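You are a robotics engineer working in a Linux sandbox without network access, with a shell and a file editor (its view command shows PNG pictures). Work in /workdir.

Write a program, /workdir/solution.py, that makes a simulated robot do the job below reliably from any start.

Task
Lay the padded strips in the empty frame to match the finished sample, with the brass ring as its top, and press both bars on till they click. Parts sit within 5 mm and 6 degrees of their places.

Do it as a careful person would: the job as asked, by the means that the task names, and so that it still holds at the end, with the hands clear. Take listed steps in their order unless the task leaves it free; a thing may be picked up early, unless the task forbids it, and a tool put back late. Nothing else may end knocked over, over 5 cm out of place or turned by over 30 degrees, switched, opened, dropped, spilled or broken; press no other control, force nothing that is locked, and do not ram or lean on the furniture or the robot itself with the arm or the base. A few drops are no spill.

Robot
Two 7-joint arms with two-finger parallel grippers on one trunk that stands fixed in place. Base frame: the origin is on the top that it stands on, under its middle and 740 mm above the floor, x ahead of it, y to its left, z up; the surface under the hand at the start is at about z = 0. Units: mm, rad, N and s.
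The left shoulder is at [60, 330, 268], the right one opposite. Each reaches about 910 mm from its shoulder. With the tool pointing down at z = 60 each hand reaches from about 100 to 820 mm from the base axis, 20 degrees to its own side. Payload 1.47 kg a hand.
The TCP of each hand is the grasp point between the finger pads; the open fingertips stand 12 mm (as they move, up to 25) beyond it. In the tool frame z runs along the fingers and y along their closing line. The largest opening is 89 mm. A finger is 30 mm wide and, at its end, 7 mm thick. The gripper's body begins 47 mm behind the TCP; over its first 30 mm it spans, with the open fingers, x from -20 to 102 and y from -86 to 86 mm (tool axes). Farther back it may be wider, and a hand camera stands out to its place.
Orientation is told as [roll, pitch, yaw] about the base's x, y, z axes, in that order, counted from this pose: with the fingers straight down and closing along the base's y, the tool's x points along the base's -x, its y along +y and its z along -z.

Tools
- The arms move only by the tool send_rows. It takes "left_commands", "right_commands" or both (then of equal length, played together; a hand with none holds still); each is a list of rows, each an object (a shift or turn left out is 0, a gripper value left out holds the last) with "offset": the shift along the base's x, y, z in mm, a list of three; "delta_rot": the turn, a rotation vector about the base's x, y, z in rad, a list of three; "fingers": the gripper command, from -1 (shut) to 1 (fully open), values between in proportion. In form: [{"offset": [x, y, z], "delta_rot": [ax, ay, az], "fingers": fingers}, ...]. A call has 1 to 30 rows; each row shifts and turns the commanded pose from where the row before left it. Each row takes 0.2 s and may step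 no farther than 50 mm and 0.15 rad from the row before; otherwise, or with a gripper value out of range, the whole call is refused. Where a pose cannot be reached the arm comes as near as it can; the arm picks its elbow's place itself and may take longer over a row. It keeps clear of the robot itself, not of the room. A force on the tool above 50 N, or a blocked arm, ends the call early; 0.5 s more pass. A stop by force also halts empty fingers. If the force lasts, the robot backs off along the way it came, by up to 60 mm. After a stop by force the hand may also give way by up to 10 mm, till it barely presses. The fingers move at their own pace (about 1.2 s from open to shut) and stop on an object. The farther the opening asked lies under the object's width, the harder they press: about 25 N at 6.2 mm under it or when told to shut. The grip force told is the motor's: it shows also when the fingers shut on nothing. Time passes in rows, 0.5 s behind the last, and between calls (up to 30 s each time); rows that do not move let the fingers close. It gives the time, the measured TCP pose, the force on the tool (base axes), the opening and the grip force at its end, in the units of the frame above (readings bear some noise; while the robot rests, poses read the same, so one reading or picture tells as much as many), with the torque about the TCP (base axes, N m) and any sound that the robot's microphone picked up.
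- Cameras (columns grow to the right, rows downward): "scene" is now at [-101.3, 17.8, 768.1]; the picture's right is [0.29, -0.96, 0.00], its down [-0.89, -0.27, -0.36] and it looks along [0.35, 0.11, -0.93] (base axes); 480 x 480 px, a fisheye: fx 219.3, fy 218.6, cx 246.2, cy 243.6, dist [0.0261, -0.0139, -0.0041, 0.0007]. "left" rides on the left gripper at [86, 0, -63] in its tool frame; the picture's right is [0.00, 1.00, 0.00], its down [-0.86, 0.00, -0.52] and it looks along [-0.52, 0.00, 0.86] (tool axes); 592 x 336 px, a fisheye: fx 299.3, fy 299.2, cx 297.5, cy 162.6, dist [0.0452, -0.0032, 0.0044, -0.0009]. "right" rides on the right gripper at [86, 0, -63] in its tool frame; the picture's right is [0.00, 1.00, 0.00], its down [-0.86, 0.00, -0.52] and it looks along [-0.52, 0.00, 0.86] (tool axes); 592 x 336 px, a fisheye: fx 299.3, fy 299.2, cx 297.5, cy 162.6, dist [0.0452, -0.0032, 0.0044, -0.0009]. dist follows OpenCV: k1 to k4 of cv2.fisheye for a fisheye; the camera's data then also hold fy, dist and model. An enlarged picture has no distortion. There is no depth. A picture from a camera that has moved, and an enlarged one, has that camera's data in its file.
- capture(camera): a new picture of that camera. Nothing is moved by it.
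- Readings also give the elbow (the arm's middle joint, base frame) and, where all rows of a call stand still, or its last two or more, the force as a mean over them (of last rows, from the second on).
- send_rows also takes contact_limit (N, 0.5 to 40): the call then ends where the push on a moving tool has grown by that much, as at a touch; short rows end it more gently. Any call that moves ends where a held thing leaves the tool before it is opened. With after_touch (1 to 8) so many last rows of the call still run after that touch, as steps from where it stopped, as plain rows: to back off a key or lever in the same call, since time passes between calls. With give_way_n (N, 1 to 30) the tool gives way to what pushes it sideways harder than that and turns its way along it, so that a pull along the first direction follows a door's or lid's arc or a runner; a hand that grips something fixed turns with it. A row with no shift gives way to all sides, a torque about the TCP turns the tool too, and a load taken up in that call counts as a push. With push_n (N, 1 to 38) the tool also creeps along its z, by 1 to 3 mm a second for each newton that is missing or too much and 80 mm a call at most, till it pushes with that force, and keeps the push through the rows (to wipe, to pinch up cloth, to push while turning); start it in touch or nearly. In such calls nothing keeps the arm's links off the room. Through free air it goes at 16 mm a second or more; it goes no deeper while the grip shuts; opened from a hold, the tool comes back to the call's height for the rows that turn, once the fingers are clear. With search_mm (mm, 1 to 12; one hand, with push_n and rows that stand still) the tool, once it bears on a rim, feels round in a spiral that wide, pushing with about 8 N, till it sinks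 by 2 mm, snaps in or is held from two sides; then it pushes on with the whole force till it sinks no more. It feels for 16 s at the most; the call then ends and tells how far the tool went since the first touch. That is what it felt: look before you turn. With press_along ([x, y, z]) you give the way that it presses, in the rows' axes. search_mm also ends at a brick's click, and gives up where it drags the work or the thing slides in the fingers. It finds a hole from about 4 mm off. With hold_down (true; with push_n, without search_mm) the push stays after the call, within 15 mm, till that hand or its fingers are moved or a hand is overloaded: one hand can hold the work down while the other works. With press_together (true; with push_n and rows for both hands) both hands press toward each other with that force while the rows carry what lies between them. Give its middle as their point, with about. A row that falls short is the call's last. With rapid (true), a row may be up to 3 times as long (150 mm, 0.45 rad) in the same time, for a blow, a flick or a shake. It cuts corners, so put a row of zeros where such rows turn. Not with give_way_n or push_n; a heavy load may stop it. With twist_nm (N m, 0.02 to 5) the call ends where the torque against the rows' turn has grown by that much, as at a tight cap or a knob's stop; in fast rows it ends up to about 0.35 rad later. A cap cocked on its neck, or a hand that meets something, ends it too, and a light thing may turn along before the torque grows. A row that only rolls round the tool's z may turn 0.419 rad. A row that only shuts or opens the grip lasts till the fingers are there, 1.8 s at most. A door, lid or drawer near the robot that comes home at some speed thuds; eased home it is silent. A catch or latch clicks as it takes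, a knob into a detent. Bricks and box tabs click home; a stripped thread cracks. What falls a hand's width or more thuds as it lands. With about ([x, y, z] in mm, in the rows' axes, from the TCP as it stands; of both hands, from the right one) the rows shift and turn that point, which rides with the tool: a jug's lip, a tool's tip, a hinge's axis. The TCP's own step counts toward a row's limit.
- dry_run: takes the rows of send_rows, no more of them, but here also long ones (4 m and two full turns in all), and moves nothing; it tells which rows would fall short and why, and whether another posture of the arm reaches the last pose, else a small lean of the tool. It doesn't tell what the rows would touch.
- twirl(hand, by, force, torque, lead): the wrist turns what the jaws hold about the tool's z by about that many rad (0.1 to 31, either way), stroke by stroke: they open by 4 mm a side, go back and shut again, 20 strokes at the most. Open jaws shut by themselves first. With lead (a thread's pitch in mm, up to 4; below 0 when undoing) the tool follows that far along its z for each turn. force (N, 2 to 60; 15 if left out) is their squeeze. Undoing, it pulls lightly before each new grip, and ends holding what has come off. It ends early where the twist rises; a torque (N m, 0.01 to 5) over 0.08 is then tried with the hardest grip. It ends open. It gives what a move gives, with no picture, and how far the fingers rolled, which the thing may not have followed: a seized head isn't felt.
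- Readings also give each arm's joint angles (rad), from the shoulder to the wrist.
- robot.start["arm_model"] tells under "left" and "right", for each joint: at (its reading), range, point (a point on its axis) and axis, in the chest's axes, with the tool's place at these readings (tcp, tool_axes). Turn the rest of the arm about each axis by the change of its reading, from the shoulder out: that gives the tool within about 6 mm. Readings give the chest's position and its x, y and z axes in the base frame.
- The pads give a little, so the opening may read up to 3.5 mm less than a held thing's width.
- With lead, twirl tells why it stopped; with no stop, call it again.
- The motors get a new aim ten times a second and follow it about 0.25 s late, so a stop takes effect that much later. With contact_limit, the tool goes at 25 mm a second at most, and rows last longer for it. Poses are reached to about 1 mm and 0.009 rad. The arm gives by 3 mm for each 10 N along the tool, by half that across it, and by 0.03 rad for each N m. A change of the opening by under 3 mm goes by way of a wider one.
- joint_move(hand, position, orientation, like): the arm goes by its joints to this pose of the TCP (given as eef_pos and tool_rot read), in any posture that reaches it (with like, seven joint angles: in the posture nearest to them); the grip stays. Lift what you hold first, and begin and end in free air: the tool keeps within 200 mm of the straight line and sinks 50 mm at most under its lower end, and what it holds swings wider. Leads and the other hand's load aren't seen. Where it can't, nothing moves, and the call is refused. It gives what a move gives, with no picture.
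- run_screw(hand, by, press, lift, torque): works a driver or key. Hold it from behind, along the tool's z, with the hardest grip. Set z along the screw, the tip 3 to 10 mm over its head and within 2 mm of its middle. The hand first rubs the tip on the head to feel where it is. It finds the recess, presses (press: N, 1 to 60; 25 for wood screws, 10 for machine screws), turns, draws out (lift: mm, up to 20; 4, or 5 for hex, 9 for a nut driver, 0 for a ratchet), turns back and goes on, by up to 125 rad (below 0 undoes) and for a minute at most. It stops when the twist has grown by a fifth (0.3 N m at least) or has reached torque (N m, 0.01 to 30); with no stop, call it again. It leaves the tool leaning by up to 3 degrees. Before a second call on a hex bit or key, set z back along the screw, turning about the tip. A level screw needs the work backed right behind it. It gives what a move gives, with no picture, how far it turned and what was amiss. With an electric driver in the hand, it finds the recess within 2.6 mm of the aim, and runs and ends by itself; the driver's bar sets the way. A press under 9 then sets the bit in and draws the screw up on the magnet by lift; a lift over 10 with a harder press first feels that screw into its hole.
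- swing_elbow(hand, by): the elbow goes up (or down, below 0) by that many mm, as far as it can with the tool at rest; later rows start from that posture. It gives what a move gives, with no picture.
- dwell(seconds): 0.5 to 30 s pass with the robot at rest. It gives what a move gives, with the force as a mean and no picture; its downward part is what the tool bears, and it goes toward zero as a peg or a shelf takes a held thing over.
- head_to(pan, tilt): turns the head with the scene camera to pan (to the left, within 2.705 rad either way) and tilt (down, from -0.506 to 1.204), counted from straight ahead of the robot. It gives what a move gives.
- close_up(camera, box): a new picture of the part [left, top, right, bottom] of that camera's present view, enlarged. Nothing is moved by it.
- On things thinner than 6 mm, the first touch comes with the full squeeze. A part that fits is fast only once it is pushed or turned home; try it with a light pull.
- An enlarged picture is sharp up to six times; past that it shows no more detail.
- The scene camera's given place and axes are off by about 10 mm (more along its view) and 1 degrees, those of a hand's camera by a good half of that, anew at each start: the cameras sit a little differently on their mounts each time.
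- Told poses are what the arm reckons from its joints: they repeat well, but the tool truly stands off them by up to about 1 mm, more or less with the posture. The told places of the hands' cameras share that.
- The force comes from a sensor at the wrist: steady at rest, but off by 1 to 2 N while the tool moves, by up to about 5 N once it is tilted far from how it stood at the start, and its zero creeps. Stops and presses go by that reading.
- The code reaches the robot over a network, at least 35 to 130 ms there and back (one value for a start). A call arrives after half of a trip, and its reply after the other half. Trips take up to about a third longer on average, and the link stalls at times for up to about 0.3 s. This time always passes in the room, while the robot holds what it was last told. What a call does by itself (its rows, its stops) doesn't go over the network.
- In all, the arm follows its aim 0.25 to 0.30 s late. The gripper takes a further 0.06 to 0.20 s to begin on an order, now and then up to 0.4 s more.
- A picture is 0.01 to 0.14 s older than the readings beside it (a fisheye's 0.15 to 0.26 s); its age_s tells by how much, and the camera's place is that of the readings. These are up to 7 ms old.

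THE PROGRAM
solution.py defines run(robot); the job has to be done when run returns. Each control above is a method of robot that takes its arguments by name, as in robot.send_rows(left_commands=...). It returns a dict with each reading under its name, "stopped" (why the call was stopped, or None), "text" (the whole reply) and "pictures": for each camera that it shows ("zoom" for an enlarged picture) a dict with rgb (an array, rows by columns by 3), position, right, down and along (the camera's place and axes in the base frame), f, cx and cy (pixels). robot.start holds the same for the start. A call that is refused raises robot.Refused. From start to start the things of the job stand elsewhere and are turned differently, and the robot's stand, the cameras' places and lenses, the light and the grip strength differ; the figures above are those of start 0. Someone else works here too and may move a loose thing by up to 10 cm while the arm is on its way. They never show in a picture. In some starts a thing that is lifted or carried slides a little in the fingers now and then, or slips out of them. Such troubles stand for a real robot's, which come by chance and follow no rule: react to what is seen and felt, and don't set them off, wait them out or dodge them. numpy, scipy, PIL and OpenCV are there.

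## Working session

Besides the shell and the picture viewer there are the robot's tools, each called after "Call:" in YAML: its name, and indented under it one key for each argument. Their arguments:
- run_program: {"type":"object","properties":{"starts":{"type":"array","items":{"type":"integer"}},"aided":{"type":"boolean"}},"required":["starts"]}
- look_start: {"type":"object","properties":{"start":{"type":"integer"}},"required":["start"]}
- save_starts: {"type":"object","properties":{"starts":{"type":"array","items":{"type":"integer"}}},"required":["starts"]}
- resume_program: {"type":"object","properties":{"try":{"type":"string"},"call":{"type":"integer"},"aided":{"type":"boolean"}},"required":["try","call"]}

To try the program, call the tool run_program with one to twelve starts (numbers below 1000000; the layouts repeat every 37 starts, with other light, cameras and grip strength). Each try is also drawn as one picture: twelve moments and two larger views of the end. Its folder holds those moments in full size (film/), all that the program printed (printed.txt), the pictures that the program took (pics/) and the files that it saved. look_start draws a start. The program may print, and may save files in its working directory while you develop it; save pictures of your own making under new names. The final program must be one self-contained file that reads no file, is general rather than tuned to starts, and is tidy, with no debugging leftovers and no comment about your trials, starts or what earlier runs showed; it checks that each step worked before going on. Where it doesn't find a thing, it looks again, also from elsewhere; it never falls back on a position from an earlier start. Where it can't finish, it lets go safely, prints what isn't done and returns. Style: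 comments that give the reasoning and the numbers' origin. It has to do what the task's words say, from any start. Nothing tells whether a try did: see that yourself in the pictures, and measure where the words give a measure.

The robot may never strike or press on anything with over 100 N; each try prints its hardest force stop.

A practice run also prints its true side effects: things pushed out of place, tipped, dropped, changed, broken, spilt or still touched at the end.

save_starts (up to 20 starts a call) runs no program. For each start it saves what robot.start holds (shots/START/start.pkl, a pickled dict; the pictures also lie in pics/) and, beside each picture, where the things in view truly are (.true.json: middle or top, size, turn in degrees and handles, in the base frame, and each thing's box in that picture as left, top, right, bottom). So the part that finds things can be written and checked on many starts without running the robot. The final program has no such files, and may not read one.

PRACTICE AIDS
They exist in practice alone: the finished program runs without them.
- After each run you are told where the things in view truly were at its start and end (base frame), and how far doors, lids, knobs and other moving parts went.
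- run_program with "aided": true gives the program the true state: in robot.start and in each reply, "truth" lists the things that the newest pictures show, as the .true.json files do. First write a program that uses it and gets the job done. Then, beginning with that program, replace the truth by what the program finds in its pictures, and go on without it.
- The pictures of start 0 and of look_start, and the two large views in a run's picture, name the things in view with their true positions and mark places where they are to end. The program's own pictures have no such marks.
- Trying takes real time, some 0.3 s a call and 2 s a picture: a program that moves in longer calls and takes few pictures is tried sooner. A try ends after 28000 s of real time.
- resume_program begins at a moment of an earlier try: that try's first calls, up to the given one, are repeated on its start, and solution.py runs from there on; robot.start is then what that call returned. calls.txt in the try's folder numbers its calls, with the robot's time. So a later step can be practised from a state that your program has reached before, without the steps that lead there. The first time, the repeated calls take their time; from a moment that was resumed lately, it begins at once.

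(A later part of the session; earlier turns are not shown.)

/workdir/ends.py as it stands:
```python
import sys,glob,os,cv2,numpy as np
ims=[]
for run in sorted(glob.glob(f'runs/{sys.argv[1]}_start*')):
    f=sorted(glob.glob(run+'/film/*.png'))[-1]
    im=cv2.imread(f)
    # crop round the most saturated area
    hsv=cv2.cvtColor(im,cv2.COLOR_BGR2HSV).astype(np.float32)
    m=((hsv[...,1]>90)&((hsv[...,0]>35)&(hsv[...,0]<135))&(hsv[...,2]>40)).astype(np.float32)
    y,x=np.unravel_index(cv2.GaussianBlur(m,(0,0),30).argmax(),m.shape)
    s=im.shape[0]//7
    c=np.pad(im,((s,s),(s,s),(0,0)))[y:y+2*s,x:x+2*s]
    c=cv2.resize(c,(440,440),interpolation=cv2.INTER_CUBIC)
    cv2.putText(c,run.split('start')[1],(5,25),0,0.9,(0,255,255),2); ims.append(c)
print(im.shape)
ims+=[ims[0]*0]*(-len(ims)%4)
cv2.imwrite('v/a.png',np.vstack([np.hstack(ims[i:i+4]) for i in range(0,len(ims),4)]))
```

View /workdir/v/a.png

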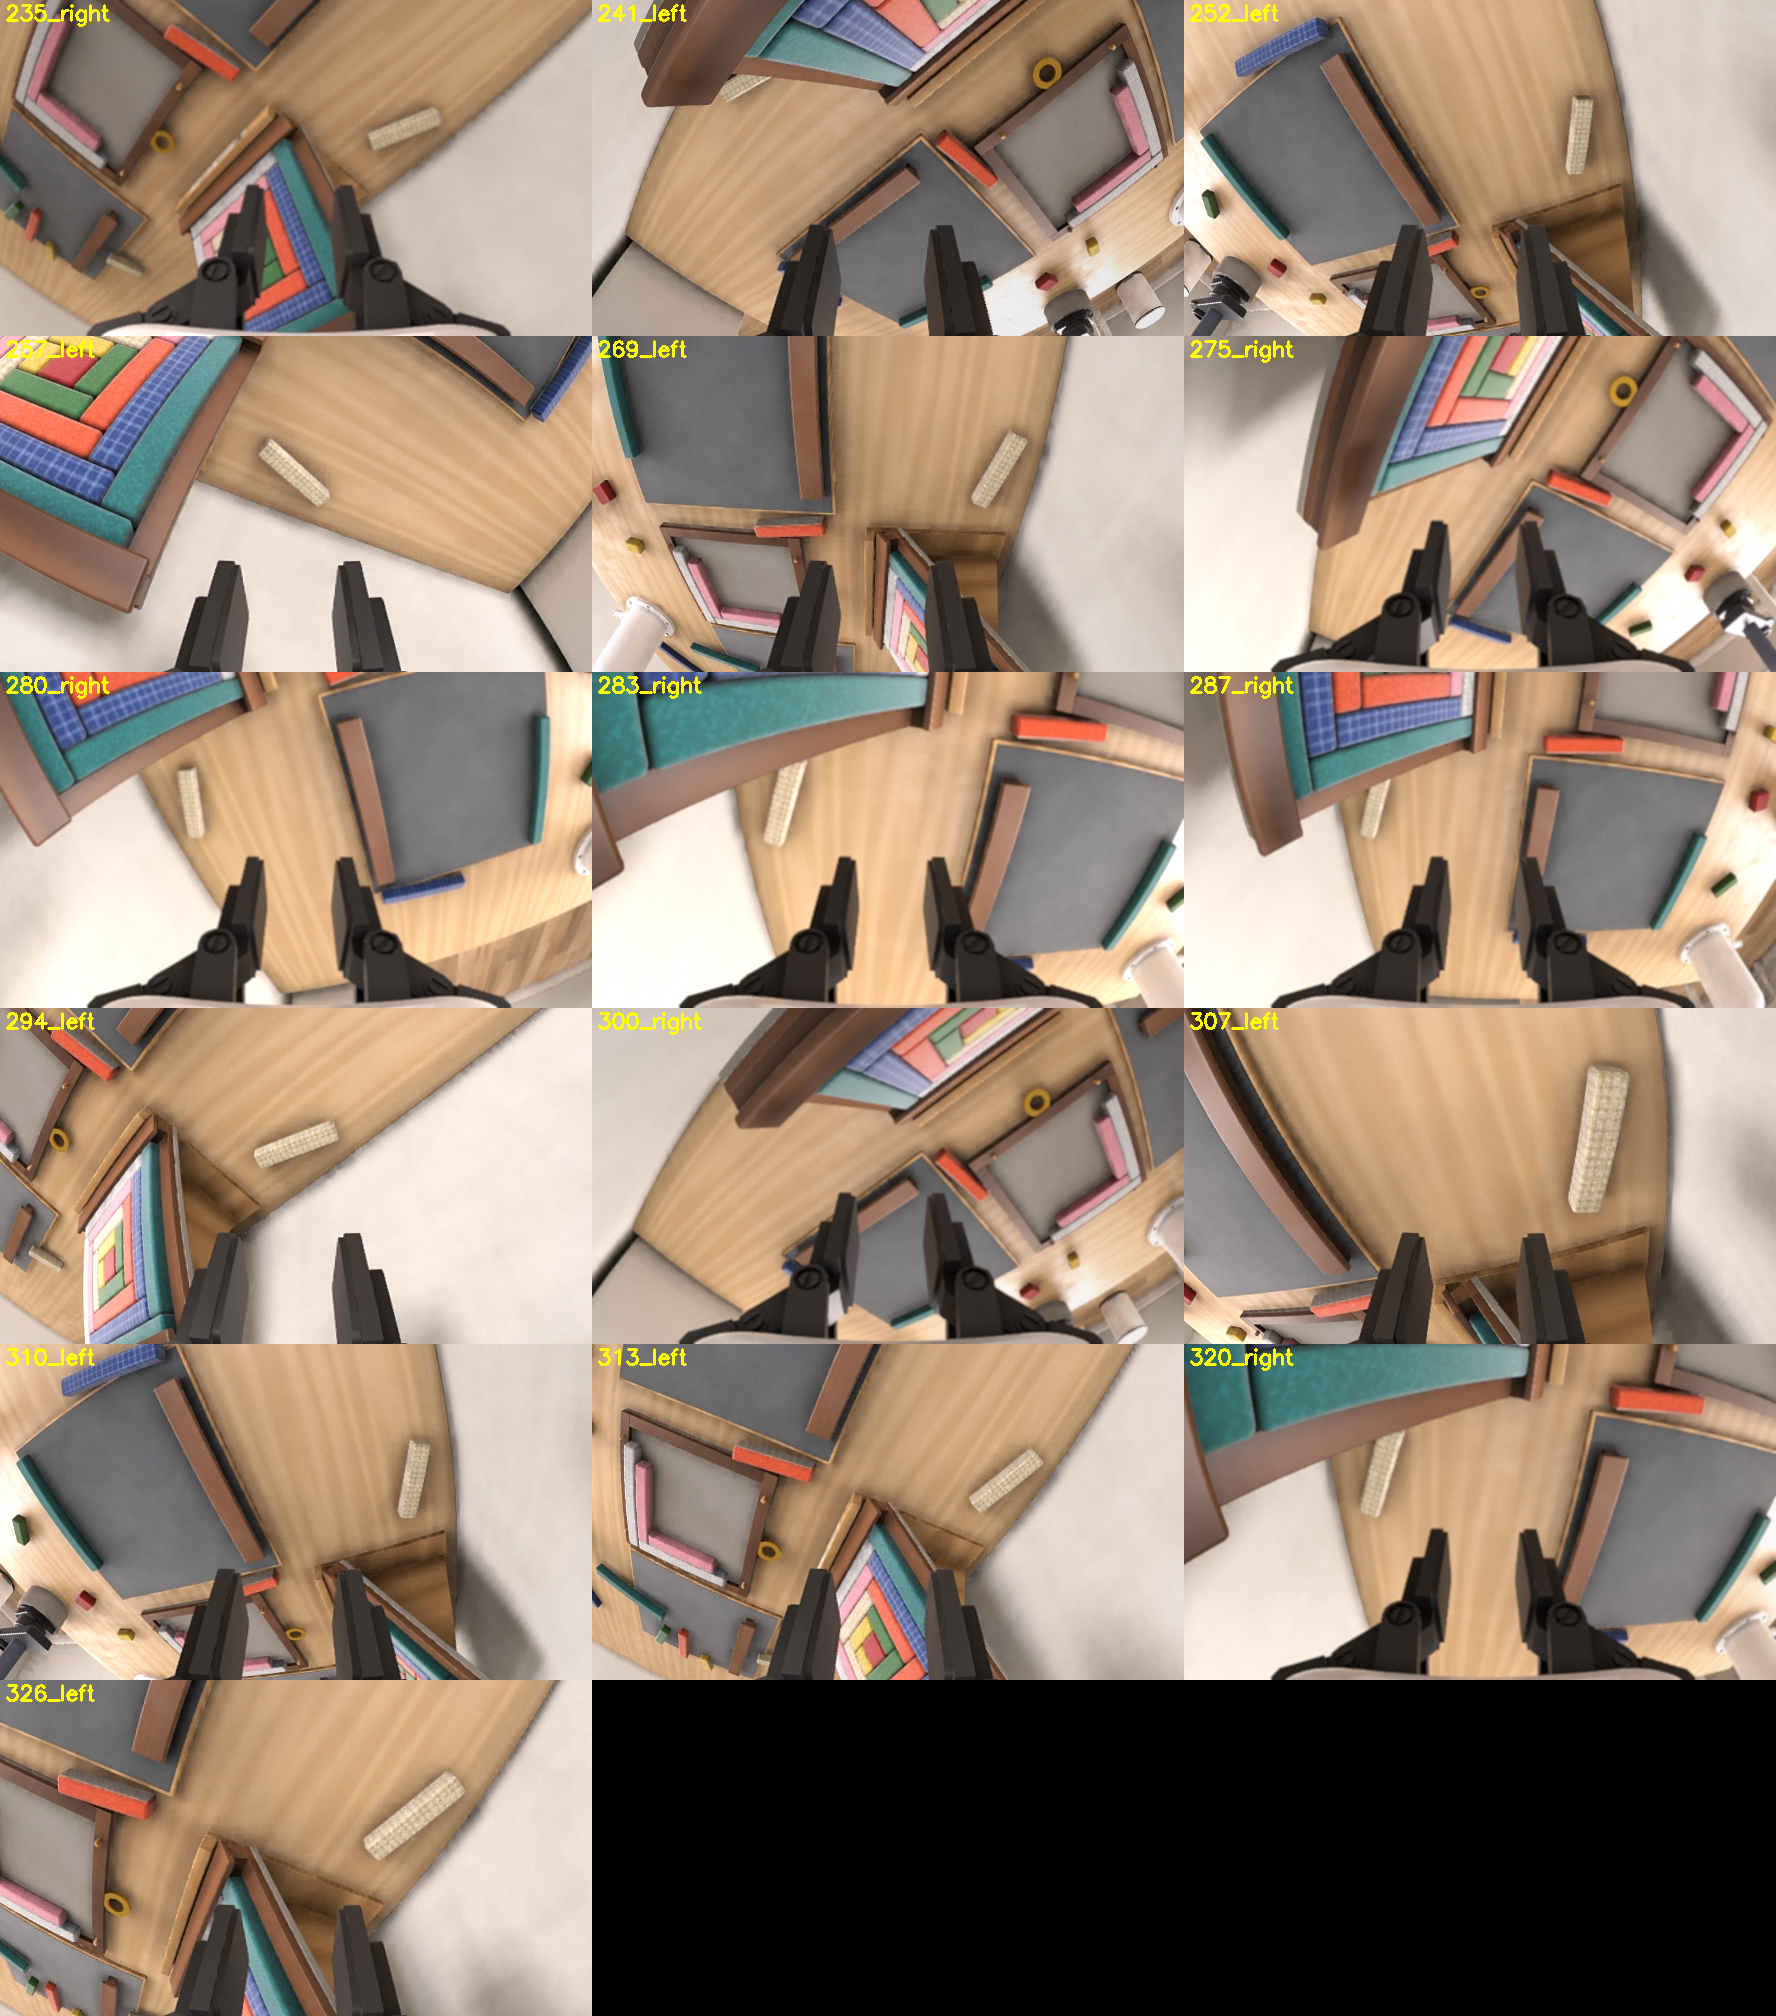

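```bash
cd /workdir && cmp solution.py /tmp/final_049.py && echo same && python3 ends.py 049 && ls -la v/a.png
```

```text
same
(400, 640, 3)
-rw-r--r-- 1 agent agent 1982197 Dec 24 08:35 v/a.png
```

View /workdir/v/a.png

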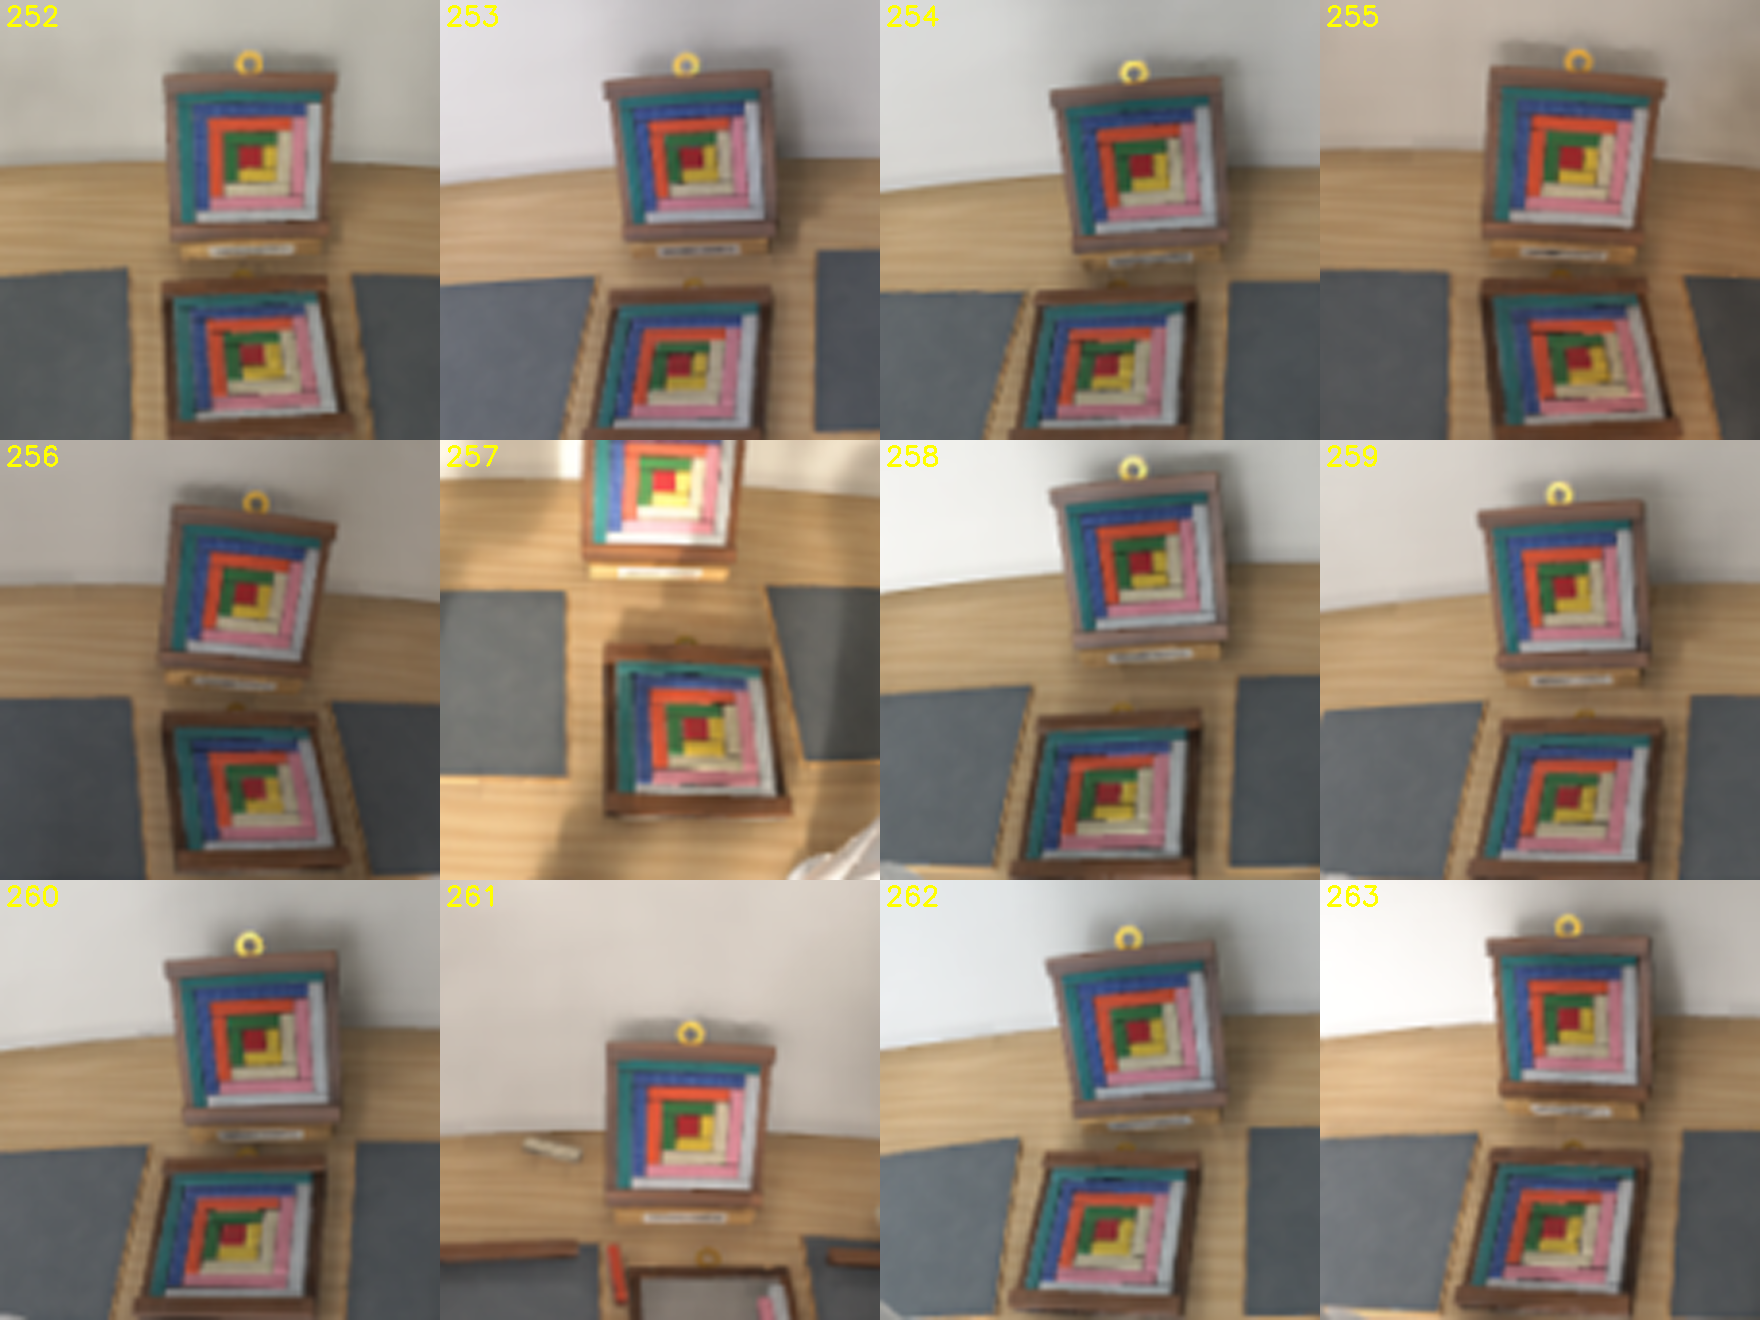

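```bash
cd /workdir && wc -l src/* && cat k1.py && grep -n "def \|^class " src/e_job.py
```

```text
   237 src/a_base.py
   355 src/b_arm.py
   537 src/c_see.py
   297 src/d_chart.py
  1185 src/e_job.py
    12 src/f_run.py
    87 src/z_debug.py
  2710 total
# replay the survey of a run offline
from fake import *
import sys
def replay(run, nums=None):
    P=[p for p in pics("runs/"+run,"0[01]*") if not os.path.basename(p["file"]).startswith("000")]
    st=pickle.load(open('runs/042_start111/prep.pkl','rb'))['start']
    class R(Fake):
        def __init__(s): s.start=st; s.P=iter(P)
        def head_to(s,**k): pass
        dwell=head_to
        def capture(s,camera): return dict(pictures={camera:next(s.P)})
        def close_up(s,**k): return dict(pictures={'zoom':next(s.P)})
    j=Job(R()); lib.JOB=j; parked(j); j.read_the_sample(); j.survey(); return j
if __name__=='__main__':
    j=replay(sys.argv[1])
    for f in j.furniture: print(fmt(f[0]),np.round(f[1]),np.round(f[2]))
    print(j.spot_frame(j.chart),fmt(j.frame))
    ch=j.chart
    rgb=np.zeros(ch.points.shape,np.float32)
    for i,v in enumerate(ch.views):
        m=(ch.source==i)&ch.seen; rgb[m]=sample(v.rgb,v.project(ch.points))[m]
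    im=np.vstack([rgb[::-1,::-1],np.dstack([ch.like['table'][::-1,::-1]*255]*3)]).astype(np.uint8)
    cv2.imwrite('v/a.png',cv2.resize(im,None,fx=1.5,fy=1.5)[...,::-1])
    for v in ch.views:
        log=np.log(cv2.GaussianBlur(v.rgb,(0,0),0.8)+6); c=np.stack([log[...,0]-log[...,1],log[...,2]-log[...,1],log[...,1]],-1)
        print((c-v.colour)[0,0].round(3), v.rgb.shape)
20:class Grasp:
32:def load_of(part, held):
39:def best_offset(half):
44:def near_any(point, places):
48:def lifted(tool, by):
53:class Job:
54:    def __init__(self, robot):
65:    def scene(self, box=None):
71:    def block_sample(self, view, margin=18):
74:    def read_the_sample(self):
98:    def survey(self):
120:    def calibrate(self, arm):
157:    def calibrate_scene(self):
173:    def spot_frame(self, source):
191:    def check_frame(self, arm, view):
206:    def look_at_frame(self):
221:    def blobs(self, chart, colour):
237:    def assign(self, chart, parts):
256:    def resurvey(self):
269:    def search(self, part):
299:    def view_for(self, part, arm):
309:    def look_at(self, part, margin=20.0, opposite=None):
350:    def place_of(self, part):
353:    def in_frame(self, point):
356:    def guesses(self, part, view):
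372:    def locate(self, part, view):
392:    def exchange(self, part, fit):
407:    def find(self, part):
421:    def mirage(part, why):
427:    def measure(self, part):
461:    def slot_tools(self, part, held):
465:    def overlooks(self, tool):
472:    def way_in(self, arm, part, held):
486:    def placers(self, part):
492:    def holds(part, pose, skew):
528:    def crowding(self, part, tools, openings):
538:    def best_grasp(self, part, pose=None, skews=(0, 0.3, 0.6)):
565:    def take(self, part):
608:    def check_grip(grasp, part):
628:    def push(self, part, level, pushes, gap, newtons):
666:    def shove(self, part):
680:    def shift_frame(self):
707:    def free_table(self, points):
717:    def occupied(self, part):
728:    def room(free):
733:    def approach(self, grasp, part):
746:    def let_go(self, part, pose):
751:    def still_held(self, grasp, part):
755:    def in_hand(self, grasp, part, view):
779:    def free_spots(self, grasp, part, axes):
808:    def set_down(self, grasp, part):
820:        def outcome(spot):
823:        def handy(spot):
856:    def over_frame(self, grasp, part):
882:    def check_hold(self, grasp, part, view):
908:    def room_for_tips(self, grasp, tool):
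916:    def free_sides(self, part):
921:    def lay_strip(self, grasp, part):
973:    def lower(grasp, part, floor, height):
988:    def nearly_home(self, part):
999:    def push_home(self, arm, part):
1028:    def press(self, arm, point, newtons):
1039:    def press_home(self, arm, part, clicks):
1067:    def fit_bar(self, grasp, part):
1093:    def prepare(self):
1111:    def step(self):
1128:    def left_over(self):
1131:    def recover(self):
1148:    def attempt(self, action):
1158:    def work(self):
1170:    def release_here(self):
1178:    def leave(self):
```

```bash
cd /workdir && cat runs/049_start261/printed.txt | head -60; ls runs/049_start261 runs/049_start261/pics | head -80
```

```text
the fingers shut to 0.0 mm on the cream piece of 92 mm
no hand can get at the cream piece of 92 mm
no hand can get at the cream piece of 92 mm
no hand can get at the cream piece of 92 mm
no hand can get at the cream piece of 92 mm
no hand can get at the cream piece of 92 mm
no hand can get at the cream piece of 92 mm
no hand can get at the cream piece of 92 mm
no hand can get at the cream piece of 92 mm
no hand can get at the cream piece of 92 mm
no hand can get at the cream piece of 92 mm
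no hand can get at the cream piece of 92 mm
no hand can get at the cream piece of 92 mm
no hand can get at the cream piece of 92 mm
no hand can get at the cream piece of 92 mm
no hand can get at the cream piece of 92 mm
no hand can get at the cream piece of 92 mm
no hand can get at the cream piece of 92 mm
no hand can get at the cream piece of 92 mm
no hand can get at the cream piece of 92 mm
no hand can get at the cream piece of 92 mm
Not done: the cream piece of 92 mm, the cream piece of 72 mm, the yellow piece of 52 mm, the yellow piece of 32 mm, the red piece of 32 mm, the green piece of 52 mm, the green piece of 72 mm, the orange piece of 92 mm, the orange piece of 112 mm, the blue piece of 132 mm, the blue piece of 152 mm, the teal piece of 172 mm, the teal piece of 192 mm, a bar, a bar
runs/049_start261:
calls.txt
film
film.png
pics
printed.txt
solution.py

runs/049_start261/pics:
000_left.json
000_left.png
000_right.json
000_right.png
000_scene.json
000_scene.png
006_scene.json
006_scene.png
007_zoom.json
007_zoom.png
008_zoom.json
008_zoom.png
009_zoom.json
009_zoom.png
010_zoom.json
010_zoom.png
015_left.json
015_left.png
018_left.json
018_left.png
022_left.json
022_left.png
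025_left.json
025_left.png
029_left.json
029_left.png
043_right.json
043_right.png
046_right.json
046_right.png
050_right.json
050_right.png
053_right.json
053_right.png
057_right.json
057_right.png
067_zoom.json
067_zoom.png
068_zoom.json
068_zoom.png
069_zoom.json
069_zoom.png
070_zoom.json
070_zoom.png
071_zoom.json
071_zoom.png
072_zoom.json
072_zoom.png
077_right.json
077_right.png
082_right.json
082_right.png
091_right.json
091_right.png
094_right.json
094_right.png
111_right.json
111_right.png
116_right.json
116_right.png
124_right.json
124_right.png
127_right.json
127_right.png
143_right.json
143_right.png
149_right.json
149_right.png
158_right.json
158_right.png
171_right.json
```

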